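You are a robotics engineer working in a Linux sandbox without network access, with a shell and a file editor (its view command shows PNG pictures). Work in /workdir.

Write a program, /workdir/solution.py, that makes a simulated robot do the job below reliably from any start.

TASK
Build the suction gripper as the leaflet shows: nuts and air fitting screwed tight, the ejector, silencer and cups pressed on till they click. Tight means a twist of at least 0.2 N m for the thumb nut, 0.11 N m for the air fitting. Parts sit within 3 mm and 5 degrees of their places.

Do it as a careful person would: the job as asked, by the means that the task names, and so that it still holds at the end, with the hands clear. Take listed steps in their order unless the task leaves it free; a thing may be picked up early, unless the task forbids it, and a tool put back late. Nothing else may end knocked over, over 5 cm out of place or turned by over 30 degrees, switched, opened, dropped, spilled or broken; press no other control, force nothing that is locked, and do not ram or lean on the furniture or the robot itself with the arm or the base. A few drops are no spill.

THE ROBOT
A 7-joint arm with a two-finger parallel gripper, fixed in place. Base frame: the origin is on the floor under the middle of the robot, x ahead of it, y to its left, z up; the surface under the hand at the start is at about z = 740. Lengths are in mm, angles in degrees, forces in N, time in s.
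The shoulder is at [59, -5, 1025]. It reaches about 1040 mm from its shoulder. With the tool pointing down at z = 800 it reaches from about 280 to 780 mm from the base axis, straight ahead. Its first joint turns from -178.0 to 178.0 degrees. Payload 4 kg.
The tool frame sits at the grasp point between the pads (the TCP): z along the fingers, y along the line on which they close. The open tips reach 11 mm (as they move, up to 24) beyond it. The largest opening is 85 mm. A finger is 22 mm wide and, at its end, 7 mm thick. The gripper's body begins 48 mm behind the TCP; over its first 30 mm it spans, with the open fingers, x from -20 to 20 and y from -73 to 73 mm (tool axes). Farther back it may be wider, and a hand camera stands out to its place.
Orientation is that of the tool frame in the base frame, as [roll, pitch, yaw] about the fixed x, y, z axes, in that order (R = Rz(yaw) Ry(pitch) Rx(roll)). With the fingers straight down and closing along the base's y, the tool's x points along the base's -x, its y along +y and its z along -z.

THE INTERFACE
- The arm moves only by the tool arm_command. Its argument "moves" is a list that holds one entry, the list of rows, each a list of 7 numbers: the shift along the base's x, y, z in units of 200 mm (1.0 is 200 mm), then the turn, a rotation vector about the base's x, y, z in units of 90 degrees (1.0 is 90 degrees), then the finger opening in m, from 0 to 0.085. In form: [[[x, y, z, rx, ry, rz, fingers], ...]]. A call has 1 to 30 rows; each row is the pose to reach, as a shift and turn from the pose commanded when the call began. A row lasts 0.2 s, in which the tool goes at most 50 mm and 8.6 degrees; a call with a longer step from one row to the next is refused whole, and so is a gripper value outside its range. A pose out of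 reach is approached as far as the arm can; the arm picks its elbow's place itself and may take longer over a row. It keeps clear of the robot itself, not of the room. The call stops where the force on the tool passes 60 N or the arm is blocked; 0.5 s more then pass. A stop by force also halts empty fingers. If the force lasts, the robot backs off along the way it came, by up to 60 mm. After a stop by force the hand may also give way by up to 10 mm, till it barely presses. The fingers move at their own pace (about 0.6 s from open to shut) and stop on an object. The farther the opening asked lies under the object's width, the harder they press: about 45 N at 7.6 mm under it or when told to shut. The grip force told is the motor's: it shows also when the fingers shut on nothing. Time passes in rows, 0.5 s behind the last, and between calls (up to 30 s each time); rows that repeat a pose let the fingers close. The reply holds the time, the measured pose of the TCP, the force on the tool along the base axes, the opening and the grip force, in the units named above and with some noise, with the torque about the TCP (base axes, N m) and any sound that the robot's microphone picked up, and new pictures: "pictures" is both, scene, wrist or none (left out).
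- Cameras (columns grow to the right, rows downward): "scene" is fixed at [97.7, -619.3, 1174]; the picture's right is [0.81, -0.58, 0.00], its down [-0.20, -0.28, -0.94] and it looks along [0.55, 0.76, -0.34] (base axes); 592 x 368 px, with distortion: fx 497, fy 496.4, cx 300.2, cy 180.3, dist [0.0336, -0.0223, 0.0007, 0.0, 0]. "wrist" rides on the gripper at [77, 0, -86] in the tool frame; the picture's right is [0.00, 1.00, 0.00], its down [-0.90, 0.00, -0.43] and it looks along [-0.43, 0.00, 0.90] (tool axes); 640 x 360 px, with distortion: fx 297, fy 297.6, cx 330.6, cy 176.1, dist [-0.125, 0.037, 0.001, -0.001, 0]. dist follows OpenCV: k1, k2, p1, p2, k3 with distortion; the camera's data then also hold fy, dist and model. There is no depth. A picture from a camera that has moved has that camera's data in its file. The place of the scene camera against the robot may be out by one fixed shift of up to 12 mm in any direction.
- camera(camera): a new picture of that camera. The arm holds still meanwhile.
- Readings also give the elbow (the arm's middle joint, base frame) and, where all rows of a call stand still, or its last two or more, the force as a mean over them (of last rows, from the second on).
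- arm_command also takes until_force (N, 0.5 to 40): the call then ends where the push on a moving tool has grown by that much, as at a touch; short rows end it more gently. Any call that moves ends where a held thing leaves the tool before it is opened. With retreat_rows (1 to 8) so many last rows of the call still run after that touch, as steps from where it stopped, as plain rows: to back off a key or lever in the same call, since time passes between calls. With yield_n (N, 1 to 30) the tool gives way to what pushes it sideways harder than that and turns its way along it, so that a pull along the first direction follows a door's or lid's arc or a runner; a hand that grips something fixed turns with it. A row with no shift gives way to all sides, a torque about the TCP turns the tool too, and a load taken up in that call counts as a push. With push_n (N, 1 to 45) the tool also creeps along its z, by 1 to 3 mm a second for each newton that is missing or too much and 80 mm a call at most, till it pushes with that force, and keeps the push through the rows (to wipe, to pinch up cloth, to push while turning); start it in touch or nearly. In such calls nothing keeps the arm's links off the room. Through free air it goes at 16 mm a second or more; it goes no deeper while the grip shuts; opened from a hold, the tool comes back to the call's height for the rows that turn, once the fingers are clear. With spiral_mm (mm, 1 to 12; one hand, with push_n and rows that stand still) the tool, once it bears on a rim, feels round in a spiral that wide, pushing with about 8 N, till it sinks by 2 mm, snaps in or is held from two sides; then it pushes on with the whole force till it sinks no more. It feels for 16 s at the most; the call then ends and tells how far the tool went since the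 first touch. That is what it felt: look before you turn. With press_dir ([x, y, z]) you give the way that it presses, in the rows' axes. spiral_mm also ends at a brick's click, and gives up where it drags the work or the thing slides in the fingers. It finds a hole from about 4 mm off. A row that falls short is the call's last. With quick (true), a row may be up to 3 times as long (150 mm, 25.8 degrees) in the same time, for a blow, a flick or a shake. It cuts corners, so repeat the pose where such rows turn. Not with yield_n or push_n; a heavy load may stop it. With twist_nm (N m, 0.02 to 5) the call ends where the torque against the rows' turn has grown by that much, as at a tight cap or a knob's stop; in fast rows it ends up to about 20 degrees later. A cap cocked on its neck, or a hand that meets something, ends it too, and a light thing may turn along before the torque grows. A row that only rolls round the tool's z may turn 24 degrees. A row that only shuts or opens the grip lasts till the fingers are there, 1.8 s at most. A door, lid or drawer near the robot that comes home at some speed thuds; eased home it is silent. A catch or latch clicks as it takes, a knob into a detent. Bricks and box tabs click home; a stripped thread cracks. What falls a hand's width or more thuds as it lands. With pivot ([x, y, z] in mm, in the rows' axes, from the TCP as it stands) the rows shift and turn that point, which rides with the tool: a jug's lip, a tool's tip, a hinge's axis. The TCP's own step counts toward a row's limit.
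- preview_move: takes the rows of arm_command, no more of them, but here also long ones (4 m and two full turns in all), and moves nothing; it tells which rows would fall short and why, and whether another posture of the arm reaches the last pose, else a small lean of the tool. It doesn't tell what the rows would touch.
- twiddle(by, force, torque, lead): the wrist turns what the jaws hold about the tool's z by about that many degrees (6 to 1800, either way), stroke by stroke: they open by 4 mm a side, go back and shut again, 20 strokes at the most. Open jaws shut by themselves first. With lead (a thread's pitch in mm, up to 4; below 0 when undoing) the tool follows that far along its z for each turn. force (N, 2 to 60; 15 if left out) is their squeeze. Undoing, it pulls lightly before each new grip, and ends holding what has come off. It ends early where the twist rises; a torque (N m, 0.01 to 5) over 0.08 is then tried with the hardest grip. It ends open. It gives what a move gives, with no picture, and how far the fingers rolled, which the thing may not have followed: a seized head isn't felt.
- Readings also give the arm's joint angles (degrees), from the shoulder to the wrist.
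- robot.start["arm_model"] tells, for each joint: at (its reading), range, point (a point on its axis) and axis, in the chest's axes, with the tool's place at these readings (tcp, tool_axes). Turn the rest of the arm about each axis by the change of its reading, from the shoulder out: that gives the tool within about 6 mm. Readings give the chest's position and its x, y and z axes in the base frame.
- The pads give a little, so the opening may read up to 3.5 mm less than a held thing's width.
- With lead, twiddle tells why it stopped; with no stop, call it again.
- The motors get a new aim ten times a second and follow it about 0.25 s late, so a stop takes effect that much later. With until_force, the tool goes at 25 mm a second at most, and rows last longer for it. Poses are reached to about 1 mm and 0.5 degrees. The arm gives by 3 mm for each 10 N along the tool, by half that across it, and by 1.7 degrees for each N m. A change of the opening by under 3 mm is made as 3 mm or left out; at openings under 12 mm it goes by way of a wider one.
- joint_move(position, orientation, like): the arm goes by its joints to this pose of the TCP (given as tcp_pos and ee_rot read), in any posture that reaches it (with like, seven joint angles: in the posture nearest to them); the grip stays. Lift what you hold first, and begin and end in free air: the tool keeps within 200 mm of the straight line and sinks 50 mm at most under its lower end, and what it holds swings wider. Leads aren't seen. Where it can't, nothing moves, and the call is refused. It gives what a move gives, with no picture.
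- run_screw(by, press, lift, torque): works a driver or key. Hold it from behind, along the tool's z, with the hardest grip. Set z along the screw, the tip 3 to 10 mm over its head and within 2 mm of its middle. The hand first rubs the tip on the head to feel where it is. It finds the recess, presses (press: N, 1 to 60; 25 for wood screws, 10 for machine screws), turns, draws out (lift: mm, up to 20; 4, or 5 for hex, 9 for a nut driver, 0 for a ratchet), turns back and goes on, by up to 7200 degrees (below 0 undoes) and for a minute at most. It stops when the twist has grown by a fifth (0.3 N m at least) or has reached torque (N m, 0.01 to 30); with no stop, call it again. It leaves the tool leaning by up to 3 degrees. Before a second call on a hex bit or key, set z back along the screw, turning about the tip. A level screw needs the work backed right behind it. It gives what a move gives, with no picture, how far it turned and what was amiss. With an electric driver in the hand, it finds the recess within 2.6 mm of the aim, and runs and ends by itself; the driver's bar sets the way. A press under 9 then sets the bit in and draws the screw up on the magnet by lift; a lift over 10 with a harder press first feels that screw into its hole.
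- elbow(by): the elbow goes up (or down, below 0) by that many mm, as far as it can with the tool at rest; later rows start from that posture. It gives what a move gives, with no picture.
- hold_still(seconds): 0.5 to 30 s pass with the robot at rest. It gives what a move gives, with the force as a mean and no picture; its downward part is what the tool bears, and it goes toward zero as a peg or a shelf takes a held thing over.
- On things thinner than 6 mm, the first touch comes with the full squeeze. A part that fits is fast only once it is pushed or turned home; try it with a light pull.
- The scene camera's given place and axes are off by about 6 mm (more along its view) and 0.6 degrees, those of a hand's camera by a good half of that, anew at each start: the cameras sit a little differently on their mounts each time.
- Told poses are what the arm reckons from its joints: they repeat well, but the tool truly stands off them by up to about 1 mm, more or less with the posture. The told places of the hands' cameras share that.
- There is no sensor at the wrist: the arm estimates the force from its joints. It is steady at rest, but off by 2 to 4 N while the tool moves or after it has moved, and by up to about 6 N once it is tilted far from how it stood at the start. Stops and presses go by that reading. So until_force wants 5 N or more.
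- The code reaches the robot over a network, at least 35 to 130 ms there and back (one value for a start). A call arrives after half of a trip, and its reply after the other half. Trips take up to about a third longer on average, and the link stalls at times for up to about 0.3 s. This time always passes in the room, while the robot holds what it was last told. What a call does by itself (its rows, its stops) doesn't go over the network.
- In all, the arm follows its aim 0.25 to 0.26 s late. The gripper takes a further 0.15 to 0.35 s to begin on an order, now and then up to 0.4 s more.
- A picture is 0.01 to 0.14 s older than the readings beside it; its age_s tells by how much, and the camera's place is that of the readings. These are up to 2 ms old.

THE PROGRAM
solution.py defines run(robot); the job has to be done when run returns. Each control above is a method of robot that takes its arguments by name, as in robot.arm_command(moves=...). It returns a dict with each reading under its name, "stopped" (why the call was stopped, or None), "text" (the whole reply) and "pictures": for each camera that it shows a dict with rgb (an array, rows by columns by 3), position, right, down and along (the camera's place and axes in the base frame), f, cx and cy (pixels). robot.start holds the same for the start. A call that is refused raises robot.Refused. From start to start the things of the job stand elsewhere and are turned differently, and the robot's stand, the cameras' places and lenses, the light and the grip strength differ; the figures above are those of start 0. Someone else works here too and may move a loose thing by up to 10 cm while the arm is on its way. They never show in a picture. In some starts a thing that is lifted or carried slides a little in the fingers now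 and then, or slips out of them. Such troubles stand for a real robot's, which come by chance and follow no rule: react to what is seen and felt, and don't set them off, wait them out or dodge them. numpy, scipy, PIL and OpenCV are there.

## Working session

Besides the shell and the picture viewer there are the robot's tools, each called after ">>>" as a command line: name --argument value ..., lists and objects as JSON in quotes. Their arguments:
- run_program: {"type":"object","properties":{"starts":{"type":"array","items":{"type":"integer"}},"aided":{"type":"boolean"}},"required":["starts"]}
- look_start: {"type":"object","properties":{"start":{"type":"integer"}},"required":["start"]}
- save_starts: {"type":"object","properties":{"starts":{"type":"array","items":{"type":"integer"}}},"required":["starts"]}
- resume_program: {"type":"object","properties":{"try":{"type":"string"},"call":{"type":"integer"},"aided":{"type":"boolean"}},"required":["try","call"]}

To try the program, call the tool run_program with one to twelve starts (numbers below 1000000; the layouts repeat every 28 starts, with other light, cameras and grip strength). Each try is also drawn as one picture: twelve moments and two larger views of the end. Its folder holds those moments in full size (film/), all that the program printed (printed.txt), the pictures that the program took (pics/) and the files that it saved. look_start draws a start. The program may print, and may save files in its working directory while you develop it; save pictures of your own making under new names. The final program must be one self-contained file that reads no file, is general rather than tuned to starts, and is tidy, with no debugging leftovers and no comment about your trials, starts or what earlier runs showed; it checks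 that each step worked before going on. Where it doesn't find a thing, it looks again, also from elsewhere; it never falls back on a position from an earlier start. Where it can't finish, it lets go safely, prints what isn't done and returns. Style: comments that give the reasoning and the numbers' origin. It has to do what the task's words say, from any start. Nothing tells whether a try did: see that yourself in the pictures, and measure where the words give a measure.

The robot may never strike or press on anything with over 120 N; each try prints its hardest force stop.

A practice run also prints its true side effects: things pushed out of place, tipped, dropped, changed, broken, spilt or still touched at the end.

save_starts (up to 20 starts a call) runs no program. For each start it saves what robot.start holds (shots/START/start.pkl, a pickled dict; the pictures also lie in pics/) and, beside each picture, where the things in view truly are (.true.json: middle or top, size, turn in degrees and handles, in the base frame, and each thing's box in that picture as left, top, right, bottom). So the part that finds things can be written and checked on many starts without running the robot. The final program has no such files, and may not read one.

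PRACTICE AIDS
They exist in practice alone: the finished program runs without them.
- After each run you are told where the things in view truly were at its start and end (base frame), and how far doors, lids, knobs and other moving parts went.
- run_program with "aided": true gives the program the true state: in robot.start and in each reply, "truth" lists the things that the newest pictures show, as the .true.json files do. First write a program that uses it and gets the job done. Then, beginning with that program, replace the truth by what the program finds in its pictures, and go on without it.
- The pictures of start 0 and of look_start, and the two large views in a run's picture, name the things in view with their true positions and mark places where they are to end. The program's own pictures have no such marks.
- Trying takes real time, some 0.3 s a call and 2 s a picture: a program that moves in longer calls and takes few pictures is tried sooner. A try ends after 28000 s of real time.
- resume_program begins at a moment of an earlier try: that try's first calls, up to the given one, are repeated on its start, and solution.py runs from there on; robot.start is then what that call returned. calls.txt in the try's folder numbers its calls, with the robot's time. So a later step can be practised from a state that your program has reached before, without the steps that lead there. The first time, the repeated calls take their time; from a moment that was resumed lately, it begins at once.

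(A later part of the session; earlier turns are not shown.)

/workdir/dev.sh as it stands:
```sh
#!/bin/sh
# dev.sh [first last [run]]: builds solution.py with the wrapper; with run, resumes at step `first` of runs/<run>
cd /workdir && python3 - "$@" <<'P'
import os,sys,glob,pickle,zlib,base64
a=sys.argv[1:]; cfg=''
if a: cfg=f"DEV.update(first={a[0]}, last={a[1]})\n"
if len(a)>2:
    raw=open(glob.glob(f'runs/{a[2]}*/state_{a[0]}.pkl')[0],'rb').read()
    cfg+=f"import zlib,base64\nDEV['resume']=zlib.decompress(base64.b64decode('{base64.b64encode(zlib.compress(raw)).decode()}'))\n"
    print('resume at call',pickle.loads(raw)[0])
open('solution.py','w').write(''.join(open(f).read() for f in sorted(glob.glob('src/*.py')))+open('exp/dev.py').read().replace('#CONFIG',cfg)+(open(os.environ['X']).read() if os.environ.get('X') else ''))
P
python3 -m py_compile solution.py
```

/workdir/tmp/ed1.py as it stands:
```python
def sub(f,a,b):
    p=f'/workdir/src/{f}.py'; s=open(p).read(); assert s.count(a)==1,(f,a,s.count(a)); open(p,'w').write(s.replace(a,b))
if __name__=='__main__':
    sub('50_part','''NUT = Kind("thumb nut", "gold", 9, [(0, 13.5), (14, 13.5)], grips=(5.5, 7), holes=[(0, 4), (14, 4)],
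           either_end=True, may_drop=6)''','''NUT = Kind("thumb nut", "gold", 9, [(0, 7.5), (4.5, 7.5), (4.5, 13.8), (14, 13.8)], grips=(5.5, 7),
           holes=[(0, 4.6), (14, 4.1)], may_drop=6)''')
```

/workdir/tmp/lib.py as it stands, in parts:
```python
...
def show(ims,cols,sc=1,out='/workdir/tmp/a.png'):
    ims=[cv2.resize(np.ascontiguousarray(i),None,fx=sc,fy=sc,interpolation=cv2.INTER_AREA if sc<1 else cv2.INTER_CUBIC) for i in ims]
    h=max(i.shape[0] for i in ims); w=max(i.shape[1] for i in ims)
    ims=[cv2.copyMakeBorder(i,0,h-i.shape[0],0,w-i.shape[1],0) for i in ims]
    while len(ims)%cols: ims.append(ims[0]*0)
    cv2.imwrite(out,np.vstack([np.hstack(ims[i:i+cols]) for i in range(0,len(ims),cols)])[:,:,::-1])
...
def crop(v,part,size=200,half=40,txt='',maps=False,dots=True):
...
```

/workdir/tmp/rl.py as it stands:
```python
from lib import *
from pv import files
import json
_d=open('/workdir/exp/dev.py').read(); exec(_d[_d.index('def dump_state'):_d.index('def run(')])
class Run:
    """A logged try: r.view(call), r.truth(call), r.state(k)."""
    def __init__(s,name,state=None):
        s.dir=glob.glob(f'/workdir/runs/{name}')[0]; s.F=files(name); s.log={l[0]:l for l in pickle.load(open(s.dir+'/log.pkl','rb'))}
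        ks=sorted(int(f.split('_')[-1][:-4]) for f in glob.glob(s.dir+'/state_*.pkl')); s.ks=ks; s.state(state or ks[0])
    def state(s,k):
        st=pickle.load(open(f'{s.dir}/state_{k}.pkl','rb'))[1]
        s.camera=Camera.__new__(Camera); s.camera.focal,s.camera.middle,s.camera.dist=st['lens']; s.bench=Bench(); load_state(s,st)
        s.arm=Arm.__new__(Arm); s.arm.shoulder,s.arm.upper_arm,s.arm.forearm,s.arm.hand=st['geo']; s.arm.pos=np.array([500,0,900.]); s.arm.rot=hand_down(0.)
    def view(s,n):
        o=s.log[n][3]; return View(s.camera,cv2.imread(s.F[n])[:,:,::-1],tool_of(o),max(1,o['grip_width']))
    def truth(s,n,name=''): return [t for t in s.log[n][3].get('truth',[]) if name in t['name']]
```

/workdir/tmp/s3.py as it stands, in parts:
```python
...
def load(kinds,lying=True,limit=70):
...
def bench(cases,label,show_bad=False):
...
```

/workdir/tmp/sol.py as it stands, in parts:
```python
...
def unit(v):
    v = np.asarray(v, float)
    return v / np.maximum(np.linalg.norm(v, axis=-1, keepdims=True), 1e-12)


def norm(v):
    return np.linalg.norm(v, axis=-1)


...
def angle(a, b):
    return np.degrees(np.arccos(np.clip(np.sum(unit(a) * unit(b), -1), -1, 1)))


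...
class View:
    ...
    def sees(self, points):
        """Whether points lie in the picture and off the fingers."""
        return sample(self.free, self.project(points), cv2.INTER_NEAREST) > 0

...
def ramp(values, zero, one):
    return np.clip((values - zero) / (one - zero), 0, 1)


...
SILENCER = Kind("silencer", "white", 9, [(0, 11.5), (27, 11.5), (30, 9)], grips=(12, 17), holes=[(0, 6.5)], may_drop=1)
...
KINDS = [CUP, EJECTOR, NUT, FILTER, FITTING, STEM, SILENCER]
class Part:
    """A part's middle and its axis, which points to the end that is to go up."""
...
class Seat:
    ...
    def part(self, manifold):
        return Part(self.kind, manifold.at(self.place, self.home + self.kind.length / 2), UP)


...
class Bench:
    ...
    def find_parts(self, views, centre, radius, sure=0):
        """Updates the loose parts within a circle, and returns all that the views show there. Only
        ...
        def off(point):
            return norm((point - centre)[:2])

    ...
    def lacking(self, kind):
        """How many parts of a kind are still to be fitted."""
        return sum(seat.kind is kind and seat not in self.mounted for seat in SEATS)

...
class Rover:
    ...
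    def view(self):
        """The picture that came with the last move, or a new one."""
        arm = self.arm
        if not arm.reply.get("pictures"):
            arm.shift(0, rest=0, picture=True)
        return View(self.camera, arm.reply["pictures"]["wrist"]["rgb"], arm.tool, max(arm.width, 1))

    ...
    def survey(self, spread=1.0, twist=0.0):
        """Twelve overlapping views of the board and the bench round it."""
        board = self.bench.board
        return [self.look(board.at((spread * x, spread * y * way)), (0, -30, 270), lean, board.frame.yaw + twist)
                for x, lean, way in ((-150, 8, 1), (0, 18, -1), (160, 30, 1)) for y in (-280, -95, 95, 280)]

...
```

```bash
cd /workdir/tmp && cat > silc.py <<'E'
from silb import *
res=pickle.load(open('silb_0ABC.pkl','rb')); ims=[]
for a,f in res:
    for x in f:
        flip=norm(x[0]-a[4])<15 and angle(x[1],unit(a[5]))>90 and x[2]==max(y[2] for y in f if norm(y[0]-a[4])<15)
        ill=a[0]=='A' and norm(x[0]-a[4])>=15 and x[2]>0.195
        if flip or ill:
            print(a[:4],'flip' if flip else 'ill',x[0].round(),x[1].round(2),round(x[2],2),a[4],a[5])
            r=Run(a[2],1); V=[r.view(n) for n in a[3]]; V=sorted([v for v in V if v.sees(x[0])],key=lambda v:norm(v.eye.origin-x[0]))[:3]
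            ims+=[crop(v,Part(SILENCER,x[0],x[1]),160,45,f'{a[2][4:]} {x[2]:.2f}') for v in (V*3)[:3]]
show(ims,9)
E
python3 silc.py
```

```text
('A', 'close', '020_start20', [297, 298, 299]) ill [588. -72. 813.] [ 0.93 -0.11  0.36] 0.2 [ 519.4 -114.6  763.7] [  0.   0. 100.]
('A', 'close', '021_start117', [272, 273, 274]) ill [606.  -3. 813.] [0. 0. 1.] 0.21 [599.1 -72.3 762.2] [-71. -71.   3.]
('A', 'close', '022_start144', [428, 429, 430]) ill [603.  95. 806.] [-0.04  0.86  0.51] 0.22 [570.6  21.  761.9] [ 69. -72.  -1.]
('A', 'close', '022_start146', [356, 357, 358]) ill [607.  -8. 805.] [0.03 0.84 0.54] 0.21 [613.9 -89.  761.4] [ 50. -86.  -2.]
('A', 'close', '021_start117', [286, 287, 288]) ill [603.  -3. 808.] [ 0.02 -0.99 -0.13] 0.34 [553.4 -62.8 765.3] [  0.   0. 100.]
('A', 'close', '022_start144', [441, 442, 443]) ill [603.  95. 806.] [-0.03  0.87  0.5 ] 0.23 [569.   21.1 765.3] [  0.   0. 100.]
('A', 'survey', '022_start153', [11, 12, 13, 14, 15, 16, 17, 18, 19, 20, 21, 22]) ill [785. 333. 751.] [-0.05 -1.   -0.02] 0.21 [ 658.6 -209.8  761.4] [-35.  94.   1.]
('A', 'survey', '022_start144', [11, 12, 13, 14, 15, 16, 17, 18, 19, 20, 21, 22]) ill [836. 456. 752.] [-0.03 -1.    0.  ] 0.2 [712.6 -63.7 762.1] [ 65. -76.  -1.]
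('A', 'survey', '022_start146', [11, 12, 13, 14, 15, 16, 17, 18, 19, 20, 21, 22]) ill [822. 319. 751.] [-0.1  -0.99 -0.01] 0.21 [613.9 -89.  761.4] [ 50. -86.  -2.]
('B', 'close', '025_start207', [312, 313, 314]) flip [ 587. -177.  763.] [-0.95 -0.31  0.07] 0.26 [ 588.2 -176.4  762.3] [95. 30.  0.]
('C', 'close', '025_start207', [312, 313, 314]) flip [ 587. -177.  763.] [-0.94 -0.32  0.09] 0.28 [ 588.2 -176.4  762.3] [95. 30.  0.]
```

View /workdir/tmp/a.png

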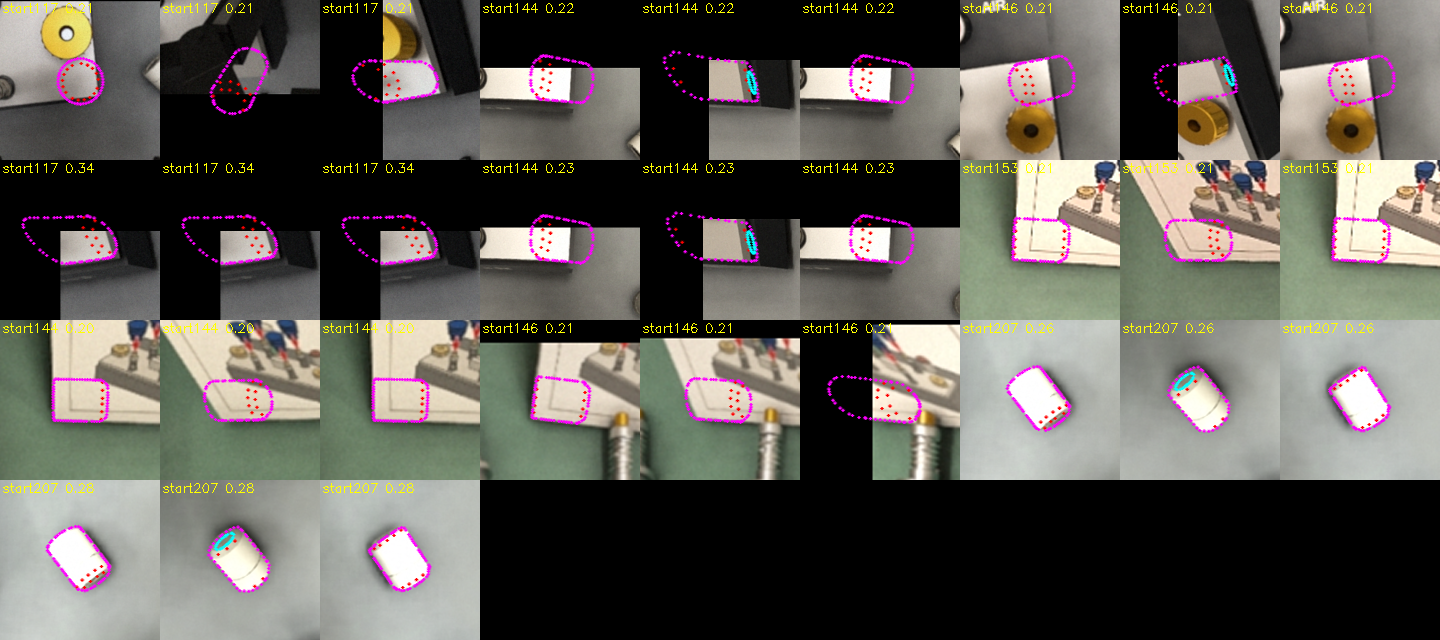

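```bash
cd /workdir/tmp && cat > e26.py <<'E'
from ed1 import sub
sub('30_view','''        if name == "white":                  # told from the grey board only by being brighter than it
''','''        if name == "white":                  # it outshines the board, in strong light by only 30 %
''')
sub('30_view','ramp(bright, 1.0, 1.45)','ramp(bright, 1.0, 1.3)')
sub('60_bench','''        # The kit has no spares, so any more than the open seats take are illusions or have gone. But
        # as the new find may be the illusion, it does not push a well-seen part off the map.
''','''        # The kit has no spares, so any more than the open seats take are illusions or have gone. But as
        # a new find at the pictures' rim may be the illusion, it does not push a well-seen part off the map.
''')
sub('60_bench','''(part in known and part.score > 0.24):''','''(part.score > 0.24 and (part in known or off(part.centre) < sure)):''')
sub('60_bench','''    def ground(self, place):''','''    def loose_parts(self, kind):
        return [part for part in self.loose if part.kind is kind]

    def ground(self, place):''')
sub('80_fetch','''# Surveys to try in turn for a part that is missing: (spread, twist).
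SEARCHES = [(1.0, 0), (1.35, 0), (1.15, 30), (0.8, -30)]


''','')
sub('70_eyes','''# it may lean on something
''','''# it may lean on something

# Surveys to try in turn for a part that is missing: (spread, twist).
SEARCHES = [(1.0, 0), (1.35, 0), (1.15, 30), (0.8, -30)]
''')
sub('70_eyes','''        bench.find_parts(views, bench.board.frame.origin, 600)
''','''        bench.find_parts(views, bench.board.frame.origin, 600)
        for search in SEARCHES[1:3]:         # a part that is not on the map could get knocked
            if any(len(bench.loose_parts(kind)) < bench.lacking(kind) for kind in KINDS):
                bench.find_parts(self.survey(*search), bench.board.frame.origin, 600)
''')
sub('80_fetch','''            parts = [part for part in bench.loose if part.kind is kind]
            if parts:
                return min(parts, key=cost)
''','''            if bench.loose_parts(kind):
                return min(bench.loose_parts(kind), key=cost)
''')
sub('80_fetch','''near = [part for part in bench.loose if part.kind is kind and norm(part.centre - place) < 45]''','''near = [part for part in bench.loose_parts(kind) if norm(part.centre - place) < 45]''')
E
python3 e26.py && cd .. && diff -r tmp/src_025 src; awk 'length>120{print FILENAME": "FNR}' src/*.py; head -12 src/80_fetch.py; grep -n "showing" src/*.py
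```

```text
diff -r tmp/src_025/30_view.py src/30_view.py
81c81
<         if name == "white":                  # told from the grey board only by being brighter than it
---
>         if name == "white":                  # it outshines the board, in strong light by only 30 %
84c84
<             return ramp(bright, 1.0, 1.45) * ramp(np.hypot(warmth - 0.1, 3 * green), 0.5, 0.25)
---
>             return ramp(bright, 1.0, 1.3) * ramp(np.hypot(warmth - 0.1, 3 * green), 0.5, 0.25)
diff -r tmp/src_025/60_bench.py src/60_bench.py
145,146c145,146
<         # The kit has no spares, so any more than the open seats take are illusions or have gone. But
<         # as the new find may be the illusion, it does not push a well-seen part off the map.
---
>         # The kit has no spares, so any more than the open seats take are illusions or have gone. But as
>         # a new find at the pictures' rim may be the illusion, it does not push a well-seen part off the map.
151c151
<                 if rank < self.lacking(kind) or (part in known and part.score > 0.24):
---
>                 if rank < self.lacking(kind) or (part.score > 0.24 and (part in known or off(part.centre) < sure)):
157a158,160
> 
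>     def loose_parts(self, kind):
>         return [part for part in self.loose if part.kind is kind]
diff -r tmp/src_025/70_eyes.py src/70_eyes.py
8a9,11
> # Surveys to try in turn for a part that is missing: (spread, twist).
> SEARCHES = [(1.0, 0), (1.35, 0), (1.15, 30), (0.8, -30)]
> 
128a132,134
>         for search in SEARCHES[1:3]:         # a part that is not on the map could get knocked
>             if any(len(bench.loose_parts(kind)) < bench.lacking(kind) for kind in KINDS):
>                 bench.find_parts(self.survey(*search), bench.board.frame.origin, 600)
diff -r tmp/src_025/80_fetch.py src/80_fetch.py
5,8d4
< # Surveys to try in turn for a part that is missing: (spread, twist).
< SEARCHES = [(1.0, 0), (1.35, 0), (1.15, 30), (0.8, -30)]
< 
< 
37,39c33,34
<             parts = [part for part in bench.loose if part.kind is kind]
<             if parts:
<                 return min(parts, key=cost)
---
>             if bench.loose_parts(kind):
>                 return min(bench.loose_parts(kind), key=cost)
62c57
<             near = [part for part in bench.loose if part.kind is kind and norm(part.centre - place) < 45]
---
>             near = [part for part in bench.loose_parts(kind) if norm(part.centre - place) < 45]


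# ---------------------------------------------------------------- getting a part into the hand

class Fetcher(Rover):
    """Finds parts, stands them up where needed, and takes them upright."""

    def __init__(self, robot):
        super().__init__(robot)
        self.held = self.grasp = None        # the part in the hand, in tool axes, and its grasp
        self.squash = 0.0

src/50_part.py:150:    def showing(self, view):
src/90_build.py:92:            seen = np.nan_to_num([seat.part(bench.manifold).showing(view) for view in views])
src/90_build.py:131:        stuck = seat.kind is FILTER and Part(FILTER, part.centre + 20 * UP, UP).showing(view) > 0.7
src/90_build.py:132:        if stuck or not part.showing(view) > 0.25:
```

```bash
cd /workdir && cat src/10_geometry.py src/20_hand.py; grep -o '\[silencer [0-9.nan]*\]' runs/02[2-5]_start*/log.txt | sed 's/.*silencer //' | sort | head -5 | tr '\n' ' '
```

```text
"""Builds the suction gripper in the leaflet's order: filters, stems, plate, thumb nuts, air fitting,
ejector, silencer, cups.

The hand camera is calibrated on the manifold, and a survey maps the board, the plate, the small parts
and the larger things round them. Each part is looked at again from close by, stood up on the board if
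it lies, taken from above and lowered into its seat with light touches. Threads are turned until the
twist rises, push fits are pressed until they click. A step that fails leads to a new look at the work
and another try.

Lengths are in mm, angles in degrees, forces in N and torques in N m.
"""
from collections import defaultdict
from contextlib import suppress
from functools import cache

import cv2
import numpy as np
from scipy.spatial.transform import Rotation, Slerp

UP = np.array([0.0, 0.0, 1.0])


class Unfinished(Exception):
    """A step that could not be done."""


class Mishap(Exception):
    """Something that calls for a new look and a new try."""


# ---------------------------------------------------------------- geometry

def unit(v):
    v = np.asarray(v, float)
    return v / np.maximum(np.linalg.norm(v, axis=-1, keepdims=True), 1e-12)


def norm(v):
    return np.linalg.norm(v, axis=-1)


def wrap(degrees):
    return (degrees + 180.0) % 360.0 - 180.0


def angle(a, b):
    return np.degrees(np.arccos(np.clip(np.sum(unit(a) * unit(b), -1), -1, 1)))


def turn(rotvec):
    """Rotation matrix of a rotation vector in degrees."""
    return Rotation.from_rotvec(rotvec, degrees=True).as_matrix()


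def turn_vector(matrix):
    return Rotation.from_matrix(matrix).as_rotvec(degrees=True)


def yawed(degrees):
    return turn(np.multiply.outer(degrees, UP))


def heading(degrees):
    a = np.radians(degrees)
    return np.stack([np.cos(a), np.sin(a), 0 * a], -1)


def bearing(v):
    return np.degrees(np.arctan2(v[..., 1], v[..., 0]))


def shortest_turn(a, b):
    """Rotation vector that takes direction a to direction b."""
    return unit(np.cross(a, b)) * angle(a, b)[..., None]


def basis(axis):
    """Two unit vectors across an axis."""
    helper = np.where(np.abs(axis[..., 2:3]) < 0.7, UP, [1.0, 0.0, 0.0])
    first = unit(np.cross(helper, axis))
    return first, np.cross(axis, first)


def hand_down(yaw, lean=0.0):
    """Fingers down with the camera towards `yaw`; a lean swings the fingers that way."""
    return yawed(yaw) @ turn([0.0, -lean, 0.0]) @ np.diag([1.0, -1.0, -1.0])


def lean_and_yaw(rot):
    """Splits a tool orientation into a lean (rotation vector) of an upright hand and its yaw."""
    lean = shortest_turn(-UP, rot[:, 2])
    return lean, bearing(turn(-lean) @ rot[:, 0])


class Frame:
    """A rigid pose: origin and axes in the base frame."""

    def __init__(self, origin, axes):
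        self.origin, self.axes = np.array(origin, float), np.array(axes, float)

    def to_base(self, points):
        return np.asarray(points, float) @ self.axes.T + self.origin

    def to_local(self, points):
        return (np.asarray(points, float) - self.origin) @ self.axes

    def nudged(self, step):
        """Shifted by step[:3] (mm) and turned by step[3:] (degrees), in base axes."""
        return Frame(self.origin + step[:3], turn(step[3:]) @ self.axes)

    def both_ways(self):
        return [self, Frame(self.origin, self.axes @ yawed(180))]

    def to_local_frame(self, frame):
        return Frame(self.to_local(frame.origin), self.axes.T @ frame.axes)

    def to_base_frame(self, frame):
        return Frame(self.to_base(frame.origin), self.axes @ frame.axes)

    @property
    def yaw(self):
        return bearing(self.axes[:, 0])


# ---------------------------------------------------------------- the hand and the arm

STRETCH = (0.345, 0.988)     # the usable distance from shoulder to wrist, as a share of the straight arm


def tip_reach(opening):
    """How far the finger tips stand beyond the TCP: 11 mm open, 24 mm shut. Each pad swings
    on a 57.5 mm link whose pivot is 5.7 mm off the middle."""
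    return np.sqrt(57.5 ** 2 - (opening / 2 - 5.7) ** 2) - 33.2


def hand_boxes(opening):
    """The hand as boxes (x0, x1, y0, y1, z0, z1) in the tool frame, measured in side views."""
    h, t = opening / 2, tip_reach(opening)
    knuckle = max(h + 33, 66)
    finger = [(-11, 11, h, h + 7.5, t - 38, t),                      # pad
              (-10, 10, h + 7, h + 13, t - 38, t - 12),              # its backing
              (-14, 14, h + 2, h + 21, t - 46, t - 37),              # finger joint
              (-15, 15, h + 2, h + 31, t - 58, t - 43),
              (-20, 20, h + 2, (h + 33 + knuckle) / 2, t - 76, t - 56),
              (-20, 20, 10, knuckle + 2, -100, t - 74)]              # links
    mirrored = [(x0, x1, -y1, -y0, z0, z1) for x0, x1, y0, y1, z0, z1 in finger]
    return np.array(finger + mirrored + [
        (-20, 20, -38, 38, -100, -48),                               # palm
        (-39, 39, -39, 39, -250, -94),                               # motor
        (-50, 50, -50, 50, -360, -250),                              # wrist
        (-60, -36, -20, 20, -125, -76),                              # box opposite the camera
        (38, 102, -24, 24, -128, -88), (78, 100, -24, 24, -90, -80),  # camera and its bracket
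        (36, 82, -45, 45, -178, -136)], float)                       # the arm's vision module


def box_corners(box):
    return np.array([(x, y, z) for x in box[:2] for y in box[2:4] for z in box[4:]])


def hand_points(opening, spacing=1.0):
    """Points on the faces of the hand's boxes, closest at the finger tips."""
    points = []
    for box in hand_boxes(opening):
        gap = spacing * np.interp(tip_reach(opening) - box[5], [0, 100, 250], [4, 11, 25])
        lines = [np.linspace(a, b, int((b - a) / gap) + 2) for a, b in box.reshape(3, 2)]
        block = np.stack(np.meshgrid(*lines), -1).reshape(-1, 3)
        on_face = (block == box[::2]).any(1) | (block == box[1::2]).any(1)
        points.append(block[on_face & ((block[:, 2] > -180) | (box[5] < -180))])
    return np.vstack(points)


class Arm:
    """The robot's calls, in absolute poses."""

    def __init__(self, robot):
        self.robot, self.clicks = robot, 0
        self.read(robot.start)
        self.aim = self.tool
        self.opening = min(85.0, self.width)     # what the rows ask of the fingers; 0 is the full grip
        model = robot.start["arm_model"]
        joints = np.array(model["point"]) + robot.start["chest position"]
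        self.shoulder = np.array([joints[0, 0], joints[0, 1], joints[1, 2]])
        self.upper_arm = norm(joints[3] - joints[1])
        self.forearm = norm(joints[5] - joints[3])
        self.hand = norm(self.pos - joints[5])

    def read(self, reply):
        self.reply = reply
        self.pos = np.array(reply["tcp_pos"], float)
        self.rot = Rotation.from_euler("xyz", reply["ee_rot"], degrees=True).as_matrix()
        self.width = reply["grip_width"]
        self.force = np.array(reply.get("mean force", reply["wrist_force"]), float)
        self.clicks += any(sound in str(reply.get("heard")) for sound in ("snap", "click"))
        self.joints = np.array(reply["joint angles"], float)
        self.fell_short = any(key.startswith("out of reach") for key in reply)
        self.stopped = reply["stopped"] or ("a pose is out of reach" if self.fell_short else None)

    def call(self, control, **arguments):
        try:
            self.read(getattr(self.robot, control)(**arguments))
        except self.robot.Refused as refusal:
            raise Mishap(f"the robot refused a call: {refusal}") from refusal
        self.aim = self.tool

    def unwind(self, pos, rot):
        """Goes by the joints to a pose in the posture that all the planning counts on: the arm in
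        one upright plane with the elbow on top."""
        self.call("joint_move", position=pos.tolist(),
                  orientation=Rotation.from_matrix(rot).as_euler("xyz", degrees=True).tolist(),
                  like=[float(bearing(pos - self.shoulder)), 20, 0, 90, 0, 60, 0])

    def posture(self, pos, rot):
        """With the elbow up: the arm's stretch (1 is straight), the wrist's bend and the last
        joint's angle. Takes arrays of poses."""
        reach = pos - self.hand * rot[..., 2] - self.shoulder
        stretch = norm(reach) / (self.upper_arm + self.forearm)
        along = unit(reach)
        span = np.minimum(stretch, 0.999)[..., None] * (self.upper_arm + self.forearm)
        run = (self.upper_arm ** 2 - self.forearm ** 2 + span ** 2) / (2 * span)
        rise = np.sqrt(np.maximum(self.upper_arm ** 2 - run ** 2, 0))
        forearm = unit((span - run) * along - rise * unit(UP - along[..., 2:] * along))
        hinge = np.cross(forearm, rot[..., 2])
        side = np.where(np.sum(hinge * np.cross(UP, along), -1) < 0, -1.0, 1.0)
        hinge = hinge * side[..., None]
        roll = np.arctan2(np.sum(hinge * rot[..., 0], -1), -np.sum(hinge * rot[..., 1], -1))
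        return stretch, side * angle(forearm, rot[..., 2]), np.degrees(roll)

    def reaches(self, pos, rot):
        """Whether poses lie well inside the ranges of the elbow and the two last joints, which end
        at a stretch of 0.33, at a bend of 117 degrees and at a roll of 175."""
        stretch, bend, roll = self.posture(pos, rot)
        return (stretch > STRETCH[0]) & (stretch < STRETCH[1]) & (bend > 12) & (bend < 112) & (np.abs(roll) < 158)

    def follow(self, poses, rest=1, picture=False, **options):
        """Runs through the poses, one row each, and rests for some rows on the last one. A call takes
        30 rows and under half a turn. Returns False where the robot stopped on the way."""
        poses = poses + [poses[-1]] * rest
        while poses:
            aim, rows = self.aim, []
            while poses and len(rows) < 30 and norm(turn_vector(poses[0][1] @ aim.axes.T)) < 165:
                last = Frame(*poses.pop(0))
                rows.append([*(last.origin - aim.origin) / 200, *turn_vector(last.axes @ aim.axes.T) / 90,
                             self.opening / 1000])
            self.call("arm_command", moves=[np.array(rows).tolist()],
                      pictures="wrist" if picture and not poses else "none", **options)
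            if self.stopped:
                if "on the row's line" in self.stopped:
                    way = unit(last.origin - aim.origin)
                    self.keep_aim(Frame(aim.origin + way * (way @ (self.pos - aim.origin)), last.axes))
                return False
            self.keep_aim(last)
        return True

    def keep_aim(self, aim):
        """Rows count from the commanded pose, round which the tool scatters by 0.4 mm. Answering
        that scatter in full would double it, so only a quarter of each miss is taken over."""
        miss = np.concatenate([self.pos - aim.origin, turn_vector(self.rot @ aim.axes.T)])
        if norm(miss) < 2.5:
            self.aim = aim.nudged(miss / 4)

    def line(self, pos, rot=None, step=45.0, **options):
        """A straight move in rows of at most `step` mm and 8 degrees."""
        aim = self.aim
        shift = np.asarray(pos, float) - aim.origin
        twist = np.zeros(3) if rot is None else turn_vector(rot @ aim.axes.T)
        count = max(1, int(np.ceil(max(norm(shift) / step, norm(twist) / 8))))
        return self.follow([(aim.origin + shift * k / count, turn(twist * k / count) @ aim.axes)
                            for k in range(1, count + 1)], **options)

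    def shift(self, by, **options):
        return self.line(self.aim.origin + by, **options)

    def route(self, end_pos, end_rot):
        """The level stretch of a way to a pose. It swings round the shoulder, so that the wrist
        never comes nearer than at the ends, and the hand turns the way that keeps the last joint
        inside its range."""
        ends = []
        for pos, rot in ((self.pos, self.rot), (end_pos, end_rot)):
            side = bearing(pos - self.shoulder)
            lean, yaw = lean_and_yaw(yawed(-side) @ rot)
            ends.append(np.array([side, norm((pos - self.shoulder)[:2]), pos[2], *lean, yaw]))
        roll = self.joints[6]
        roll += wrap(self.posture(self.pos, self.rot)[2] - roll)
        wanted = self.posture(end_pos, end_rot)[2] - roll
        ends[1][6] = ends[0][6] + wanted + wrap(ends[1][6] - ends[0][6] - wanted)
        side, radius, height, *lean, yaw = np.linspace(*ends, 25).T
        pos = self.shoulder * [1, 1, 0] + radius[:, None] * heading(side) + height[:, None] * UP
        return pos, yawed(side) @ turn(np.column_stack(lean)) @ hand_down(yaw)

    def within_reach(self, pos, rot):
        """Poses drawn towards the shoulder or away from it as far as the elbow needs."""
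        reach = pos - self.hand * rot[..., 2] - self.shoulder
        spans = np.array(STRETCH)[:, None] * (self.upper_arm + self.forearm)
        nearest, farthest = np.sqrt(np.maximum(spans ** 2 - reach[:, 2] ** 2, 0))
        level = reach * [1, 1, 0]
        return pos + unit(level) * (np.clip(norm(level), nearest, farthest) - norm(level))[:, None]

    def along(self, lines, **options):
        """Runs along lines of poses in rows that are as long as allowed (50 mm, 8.6 degrees).
        Where one line meets the next it rests for a row, so as not to cut the corner."""
        poses = [(self.aim.origin, self.aim.axes)]
        for pos, rot in lines:
            pos, rot = np.vstack([poses[-1][0], pos]), Rotation.from_matrix([poses[-1][1], *rot])
            rows = np.maximum(norm(np.diff(pos, axis=0)) / 42, np.degrees((rot[1:] * rot[:-1].inv()).magnitude()) / 8)
            time = np.concatenate([[0], np.cumsum(rows + 1e-6)])
            if time[-1] > 0.01:
                ticks = np.linspace(0, time[-1], int(time[-1]) + 2)
                places = np.column_stack([np.interp(ticks, time, p) for p in pos.T])
                poses += zip(places, Slerp(time, rot)(ticks).as_matrix())
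        return self.follow(poses[2:] or poses, **options)

    def set_fingers(self, opening, **options):
        self.opening = opening
        return self.shift(0, rest=0, **options)

    @property
    def tool(self):
        return Frame(self.pos, self.rot)
```

```bash
cd /workdir && cp -r src tmp/src_026 && ./dev.sh
```

```text
(no output)
```

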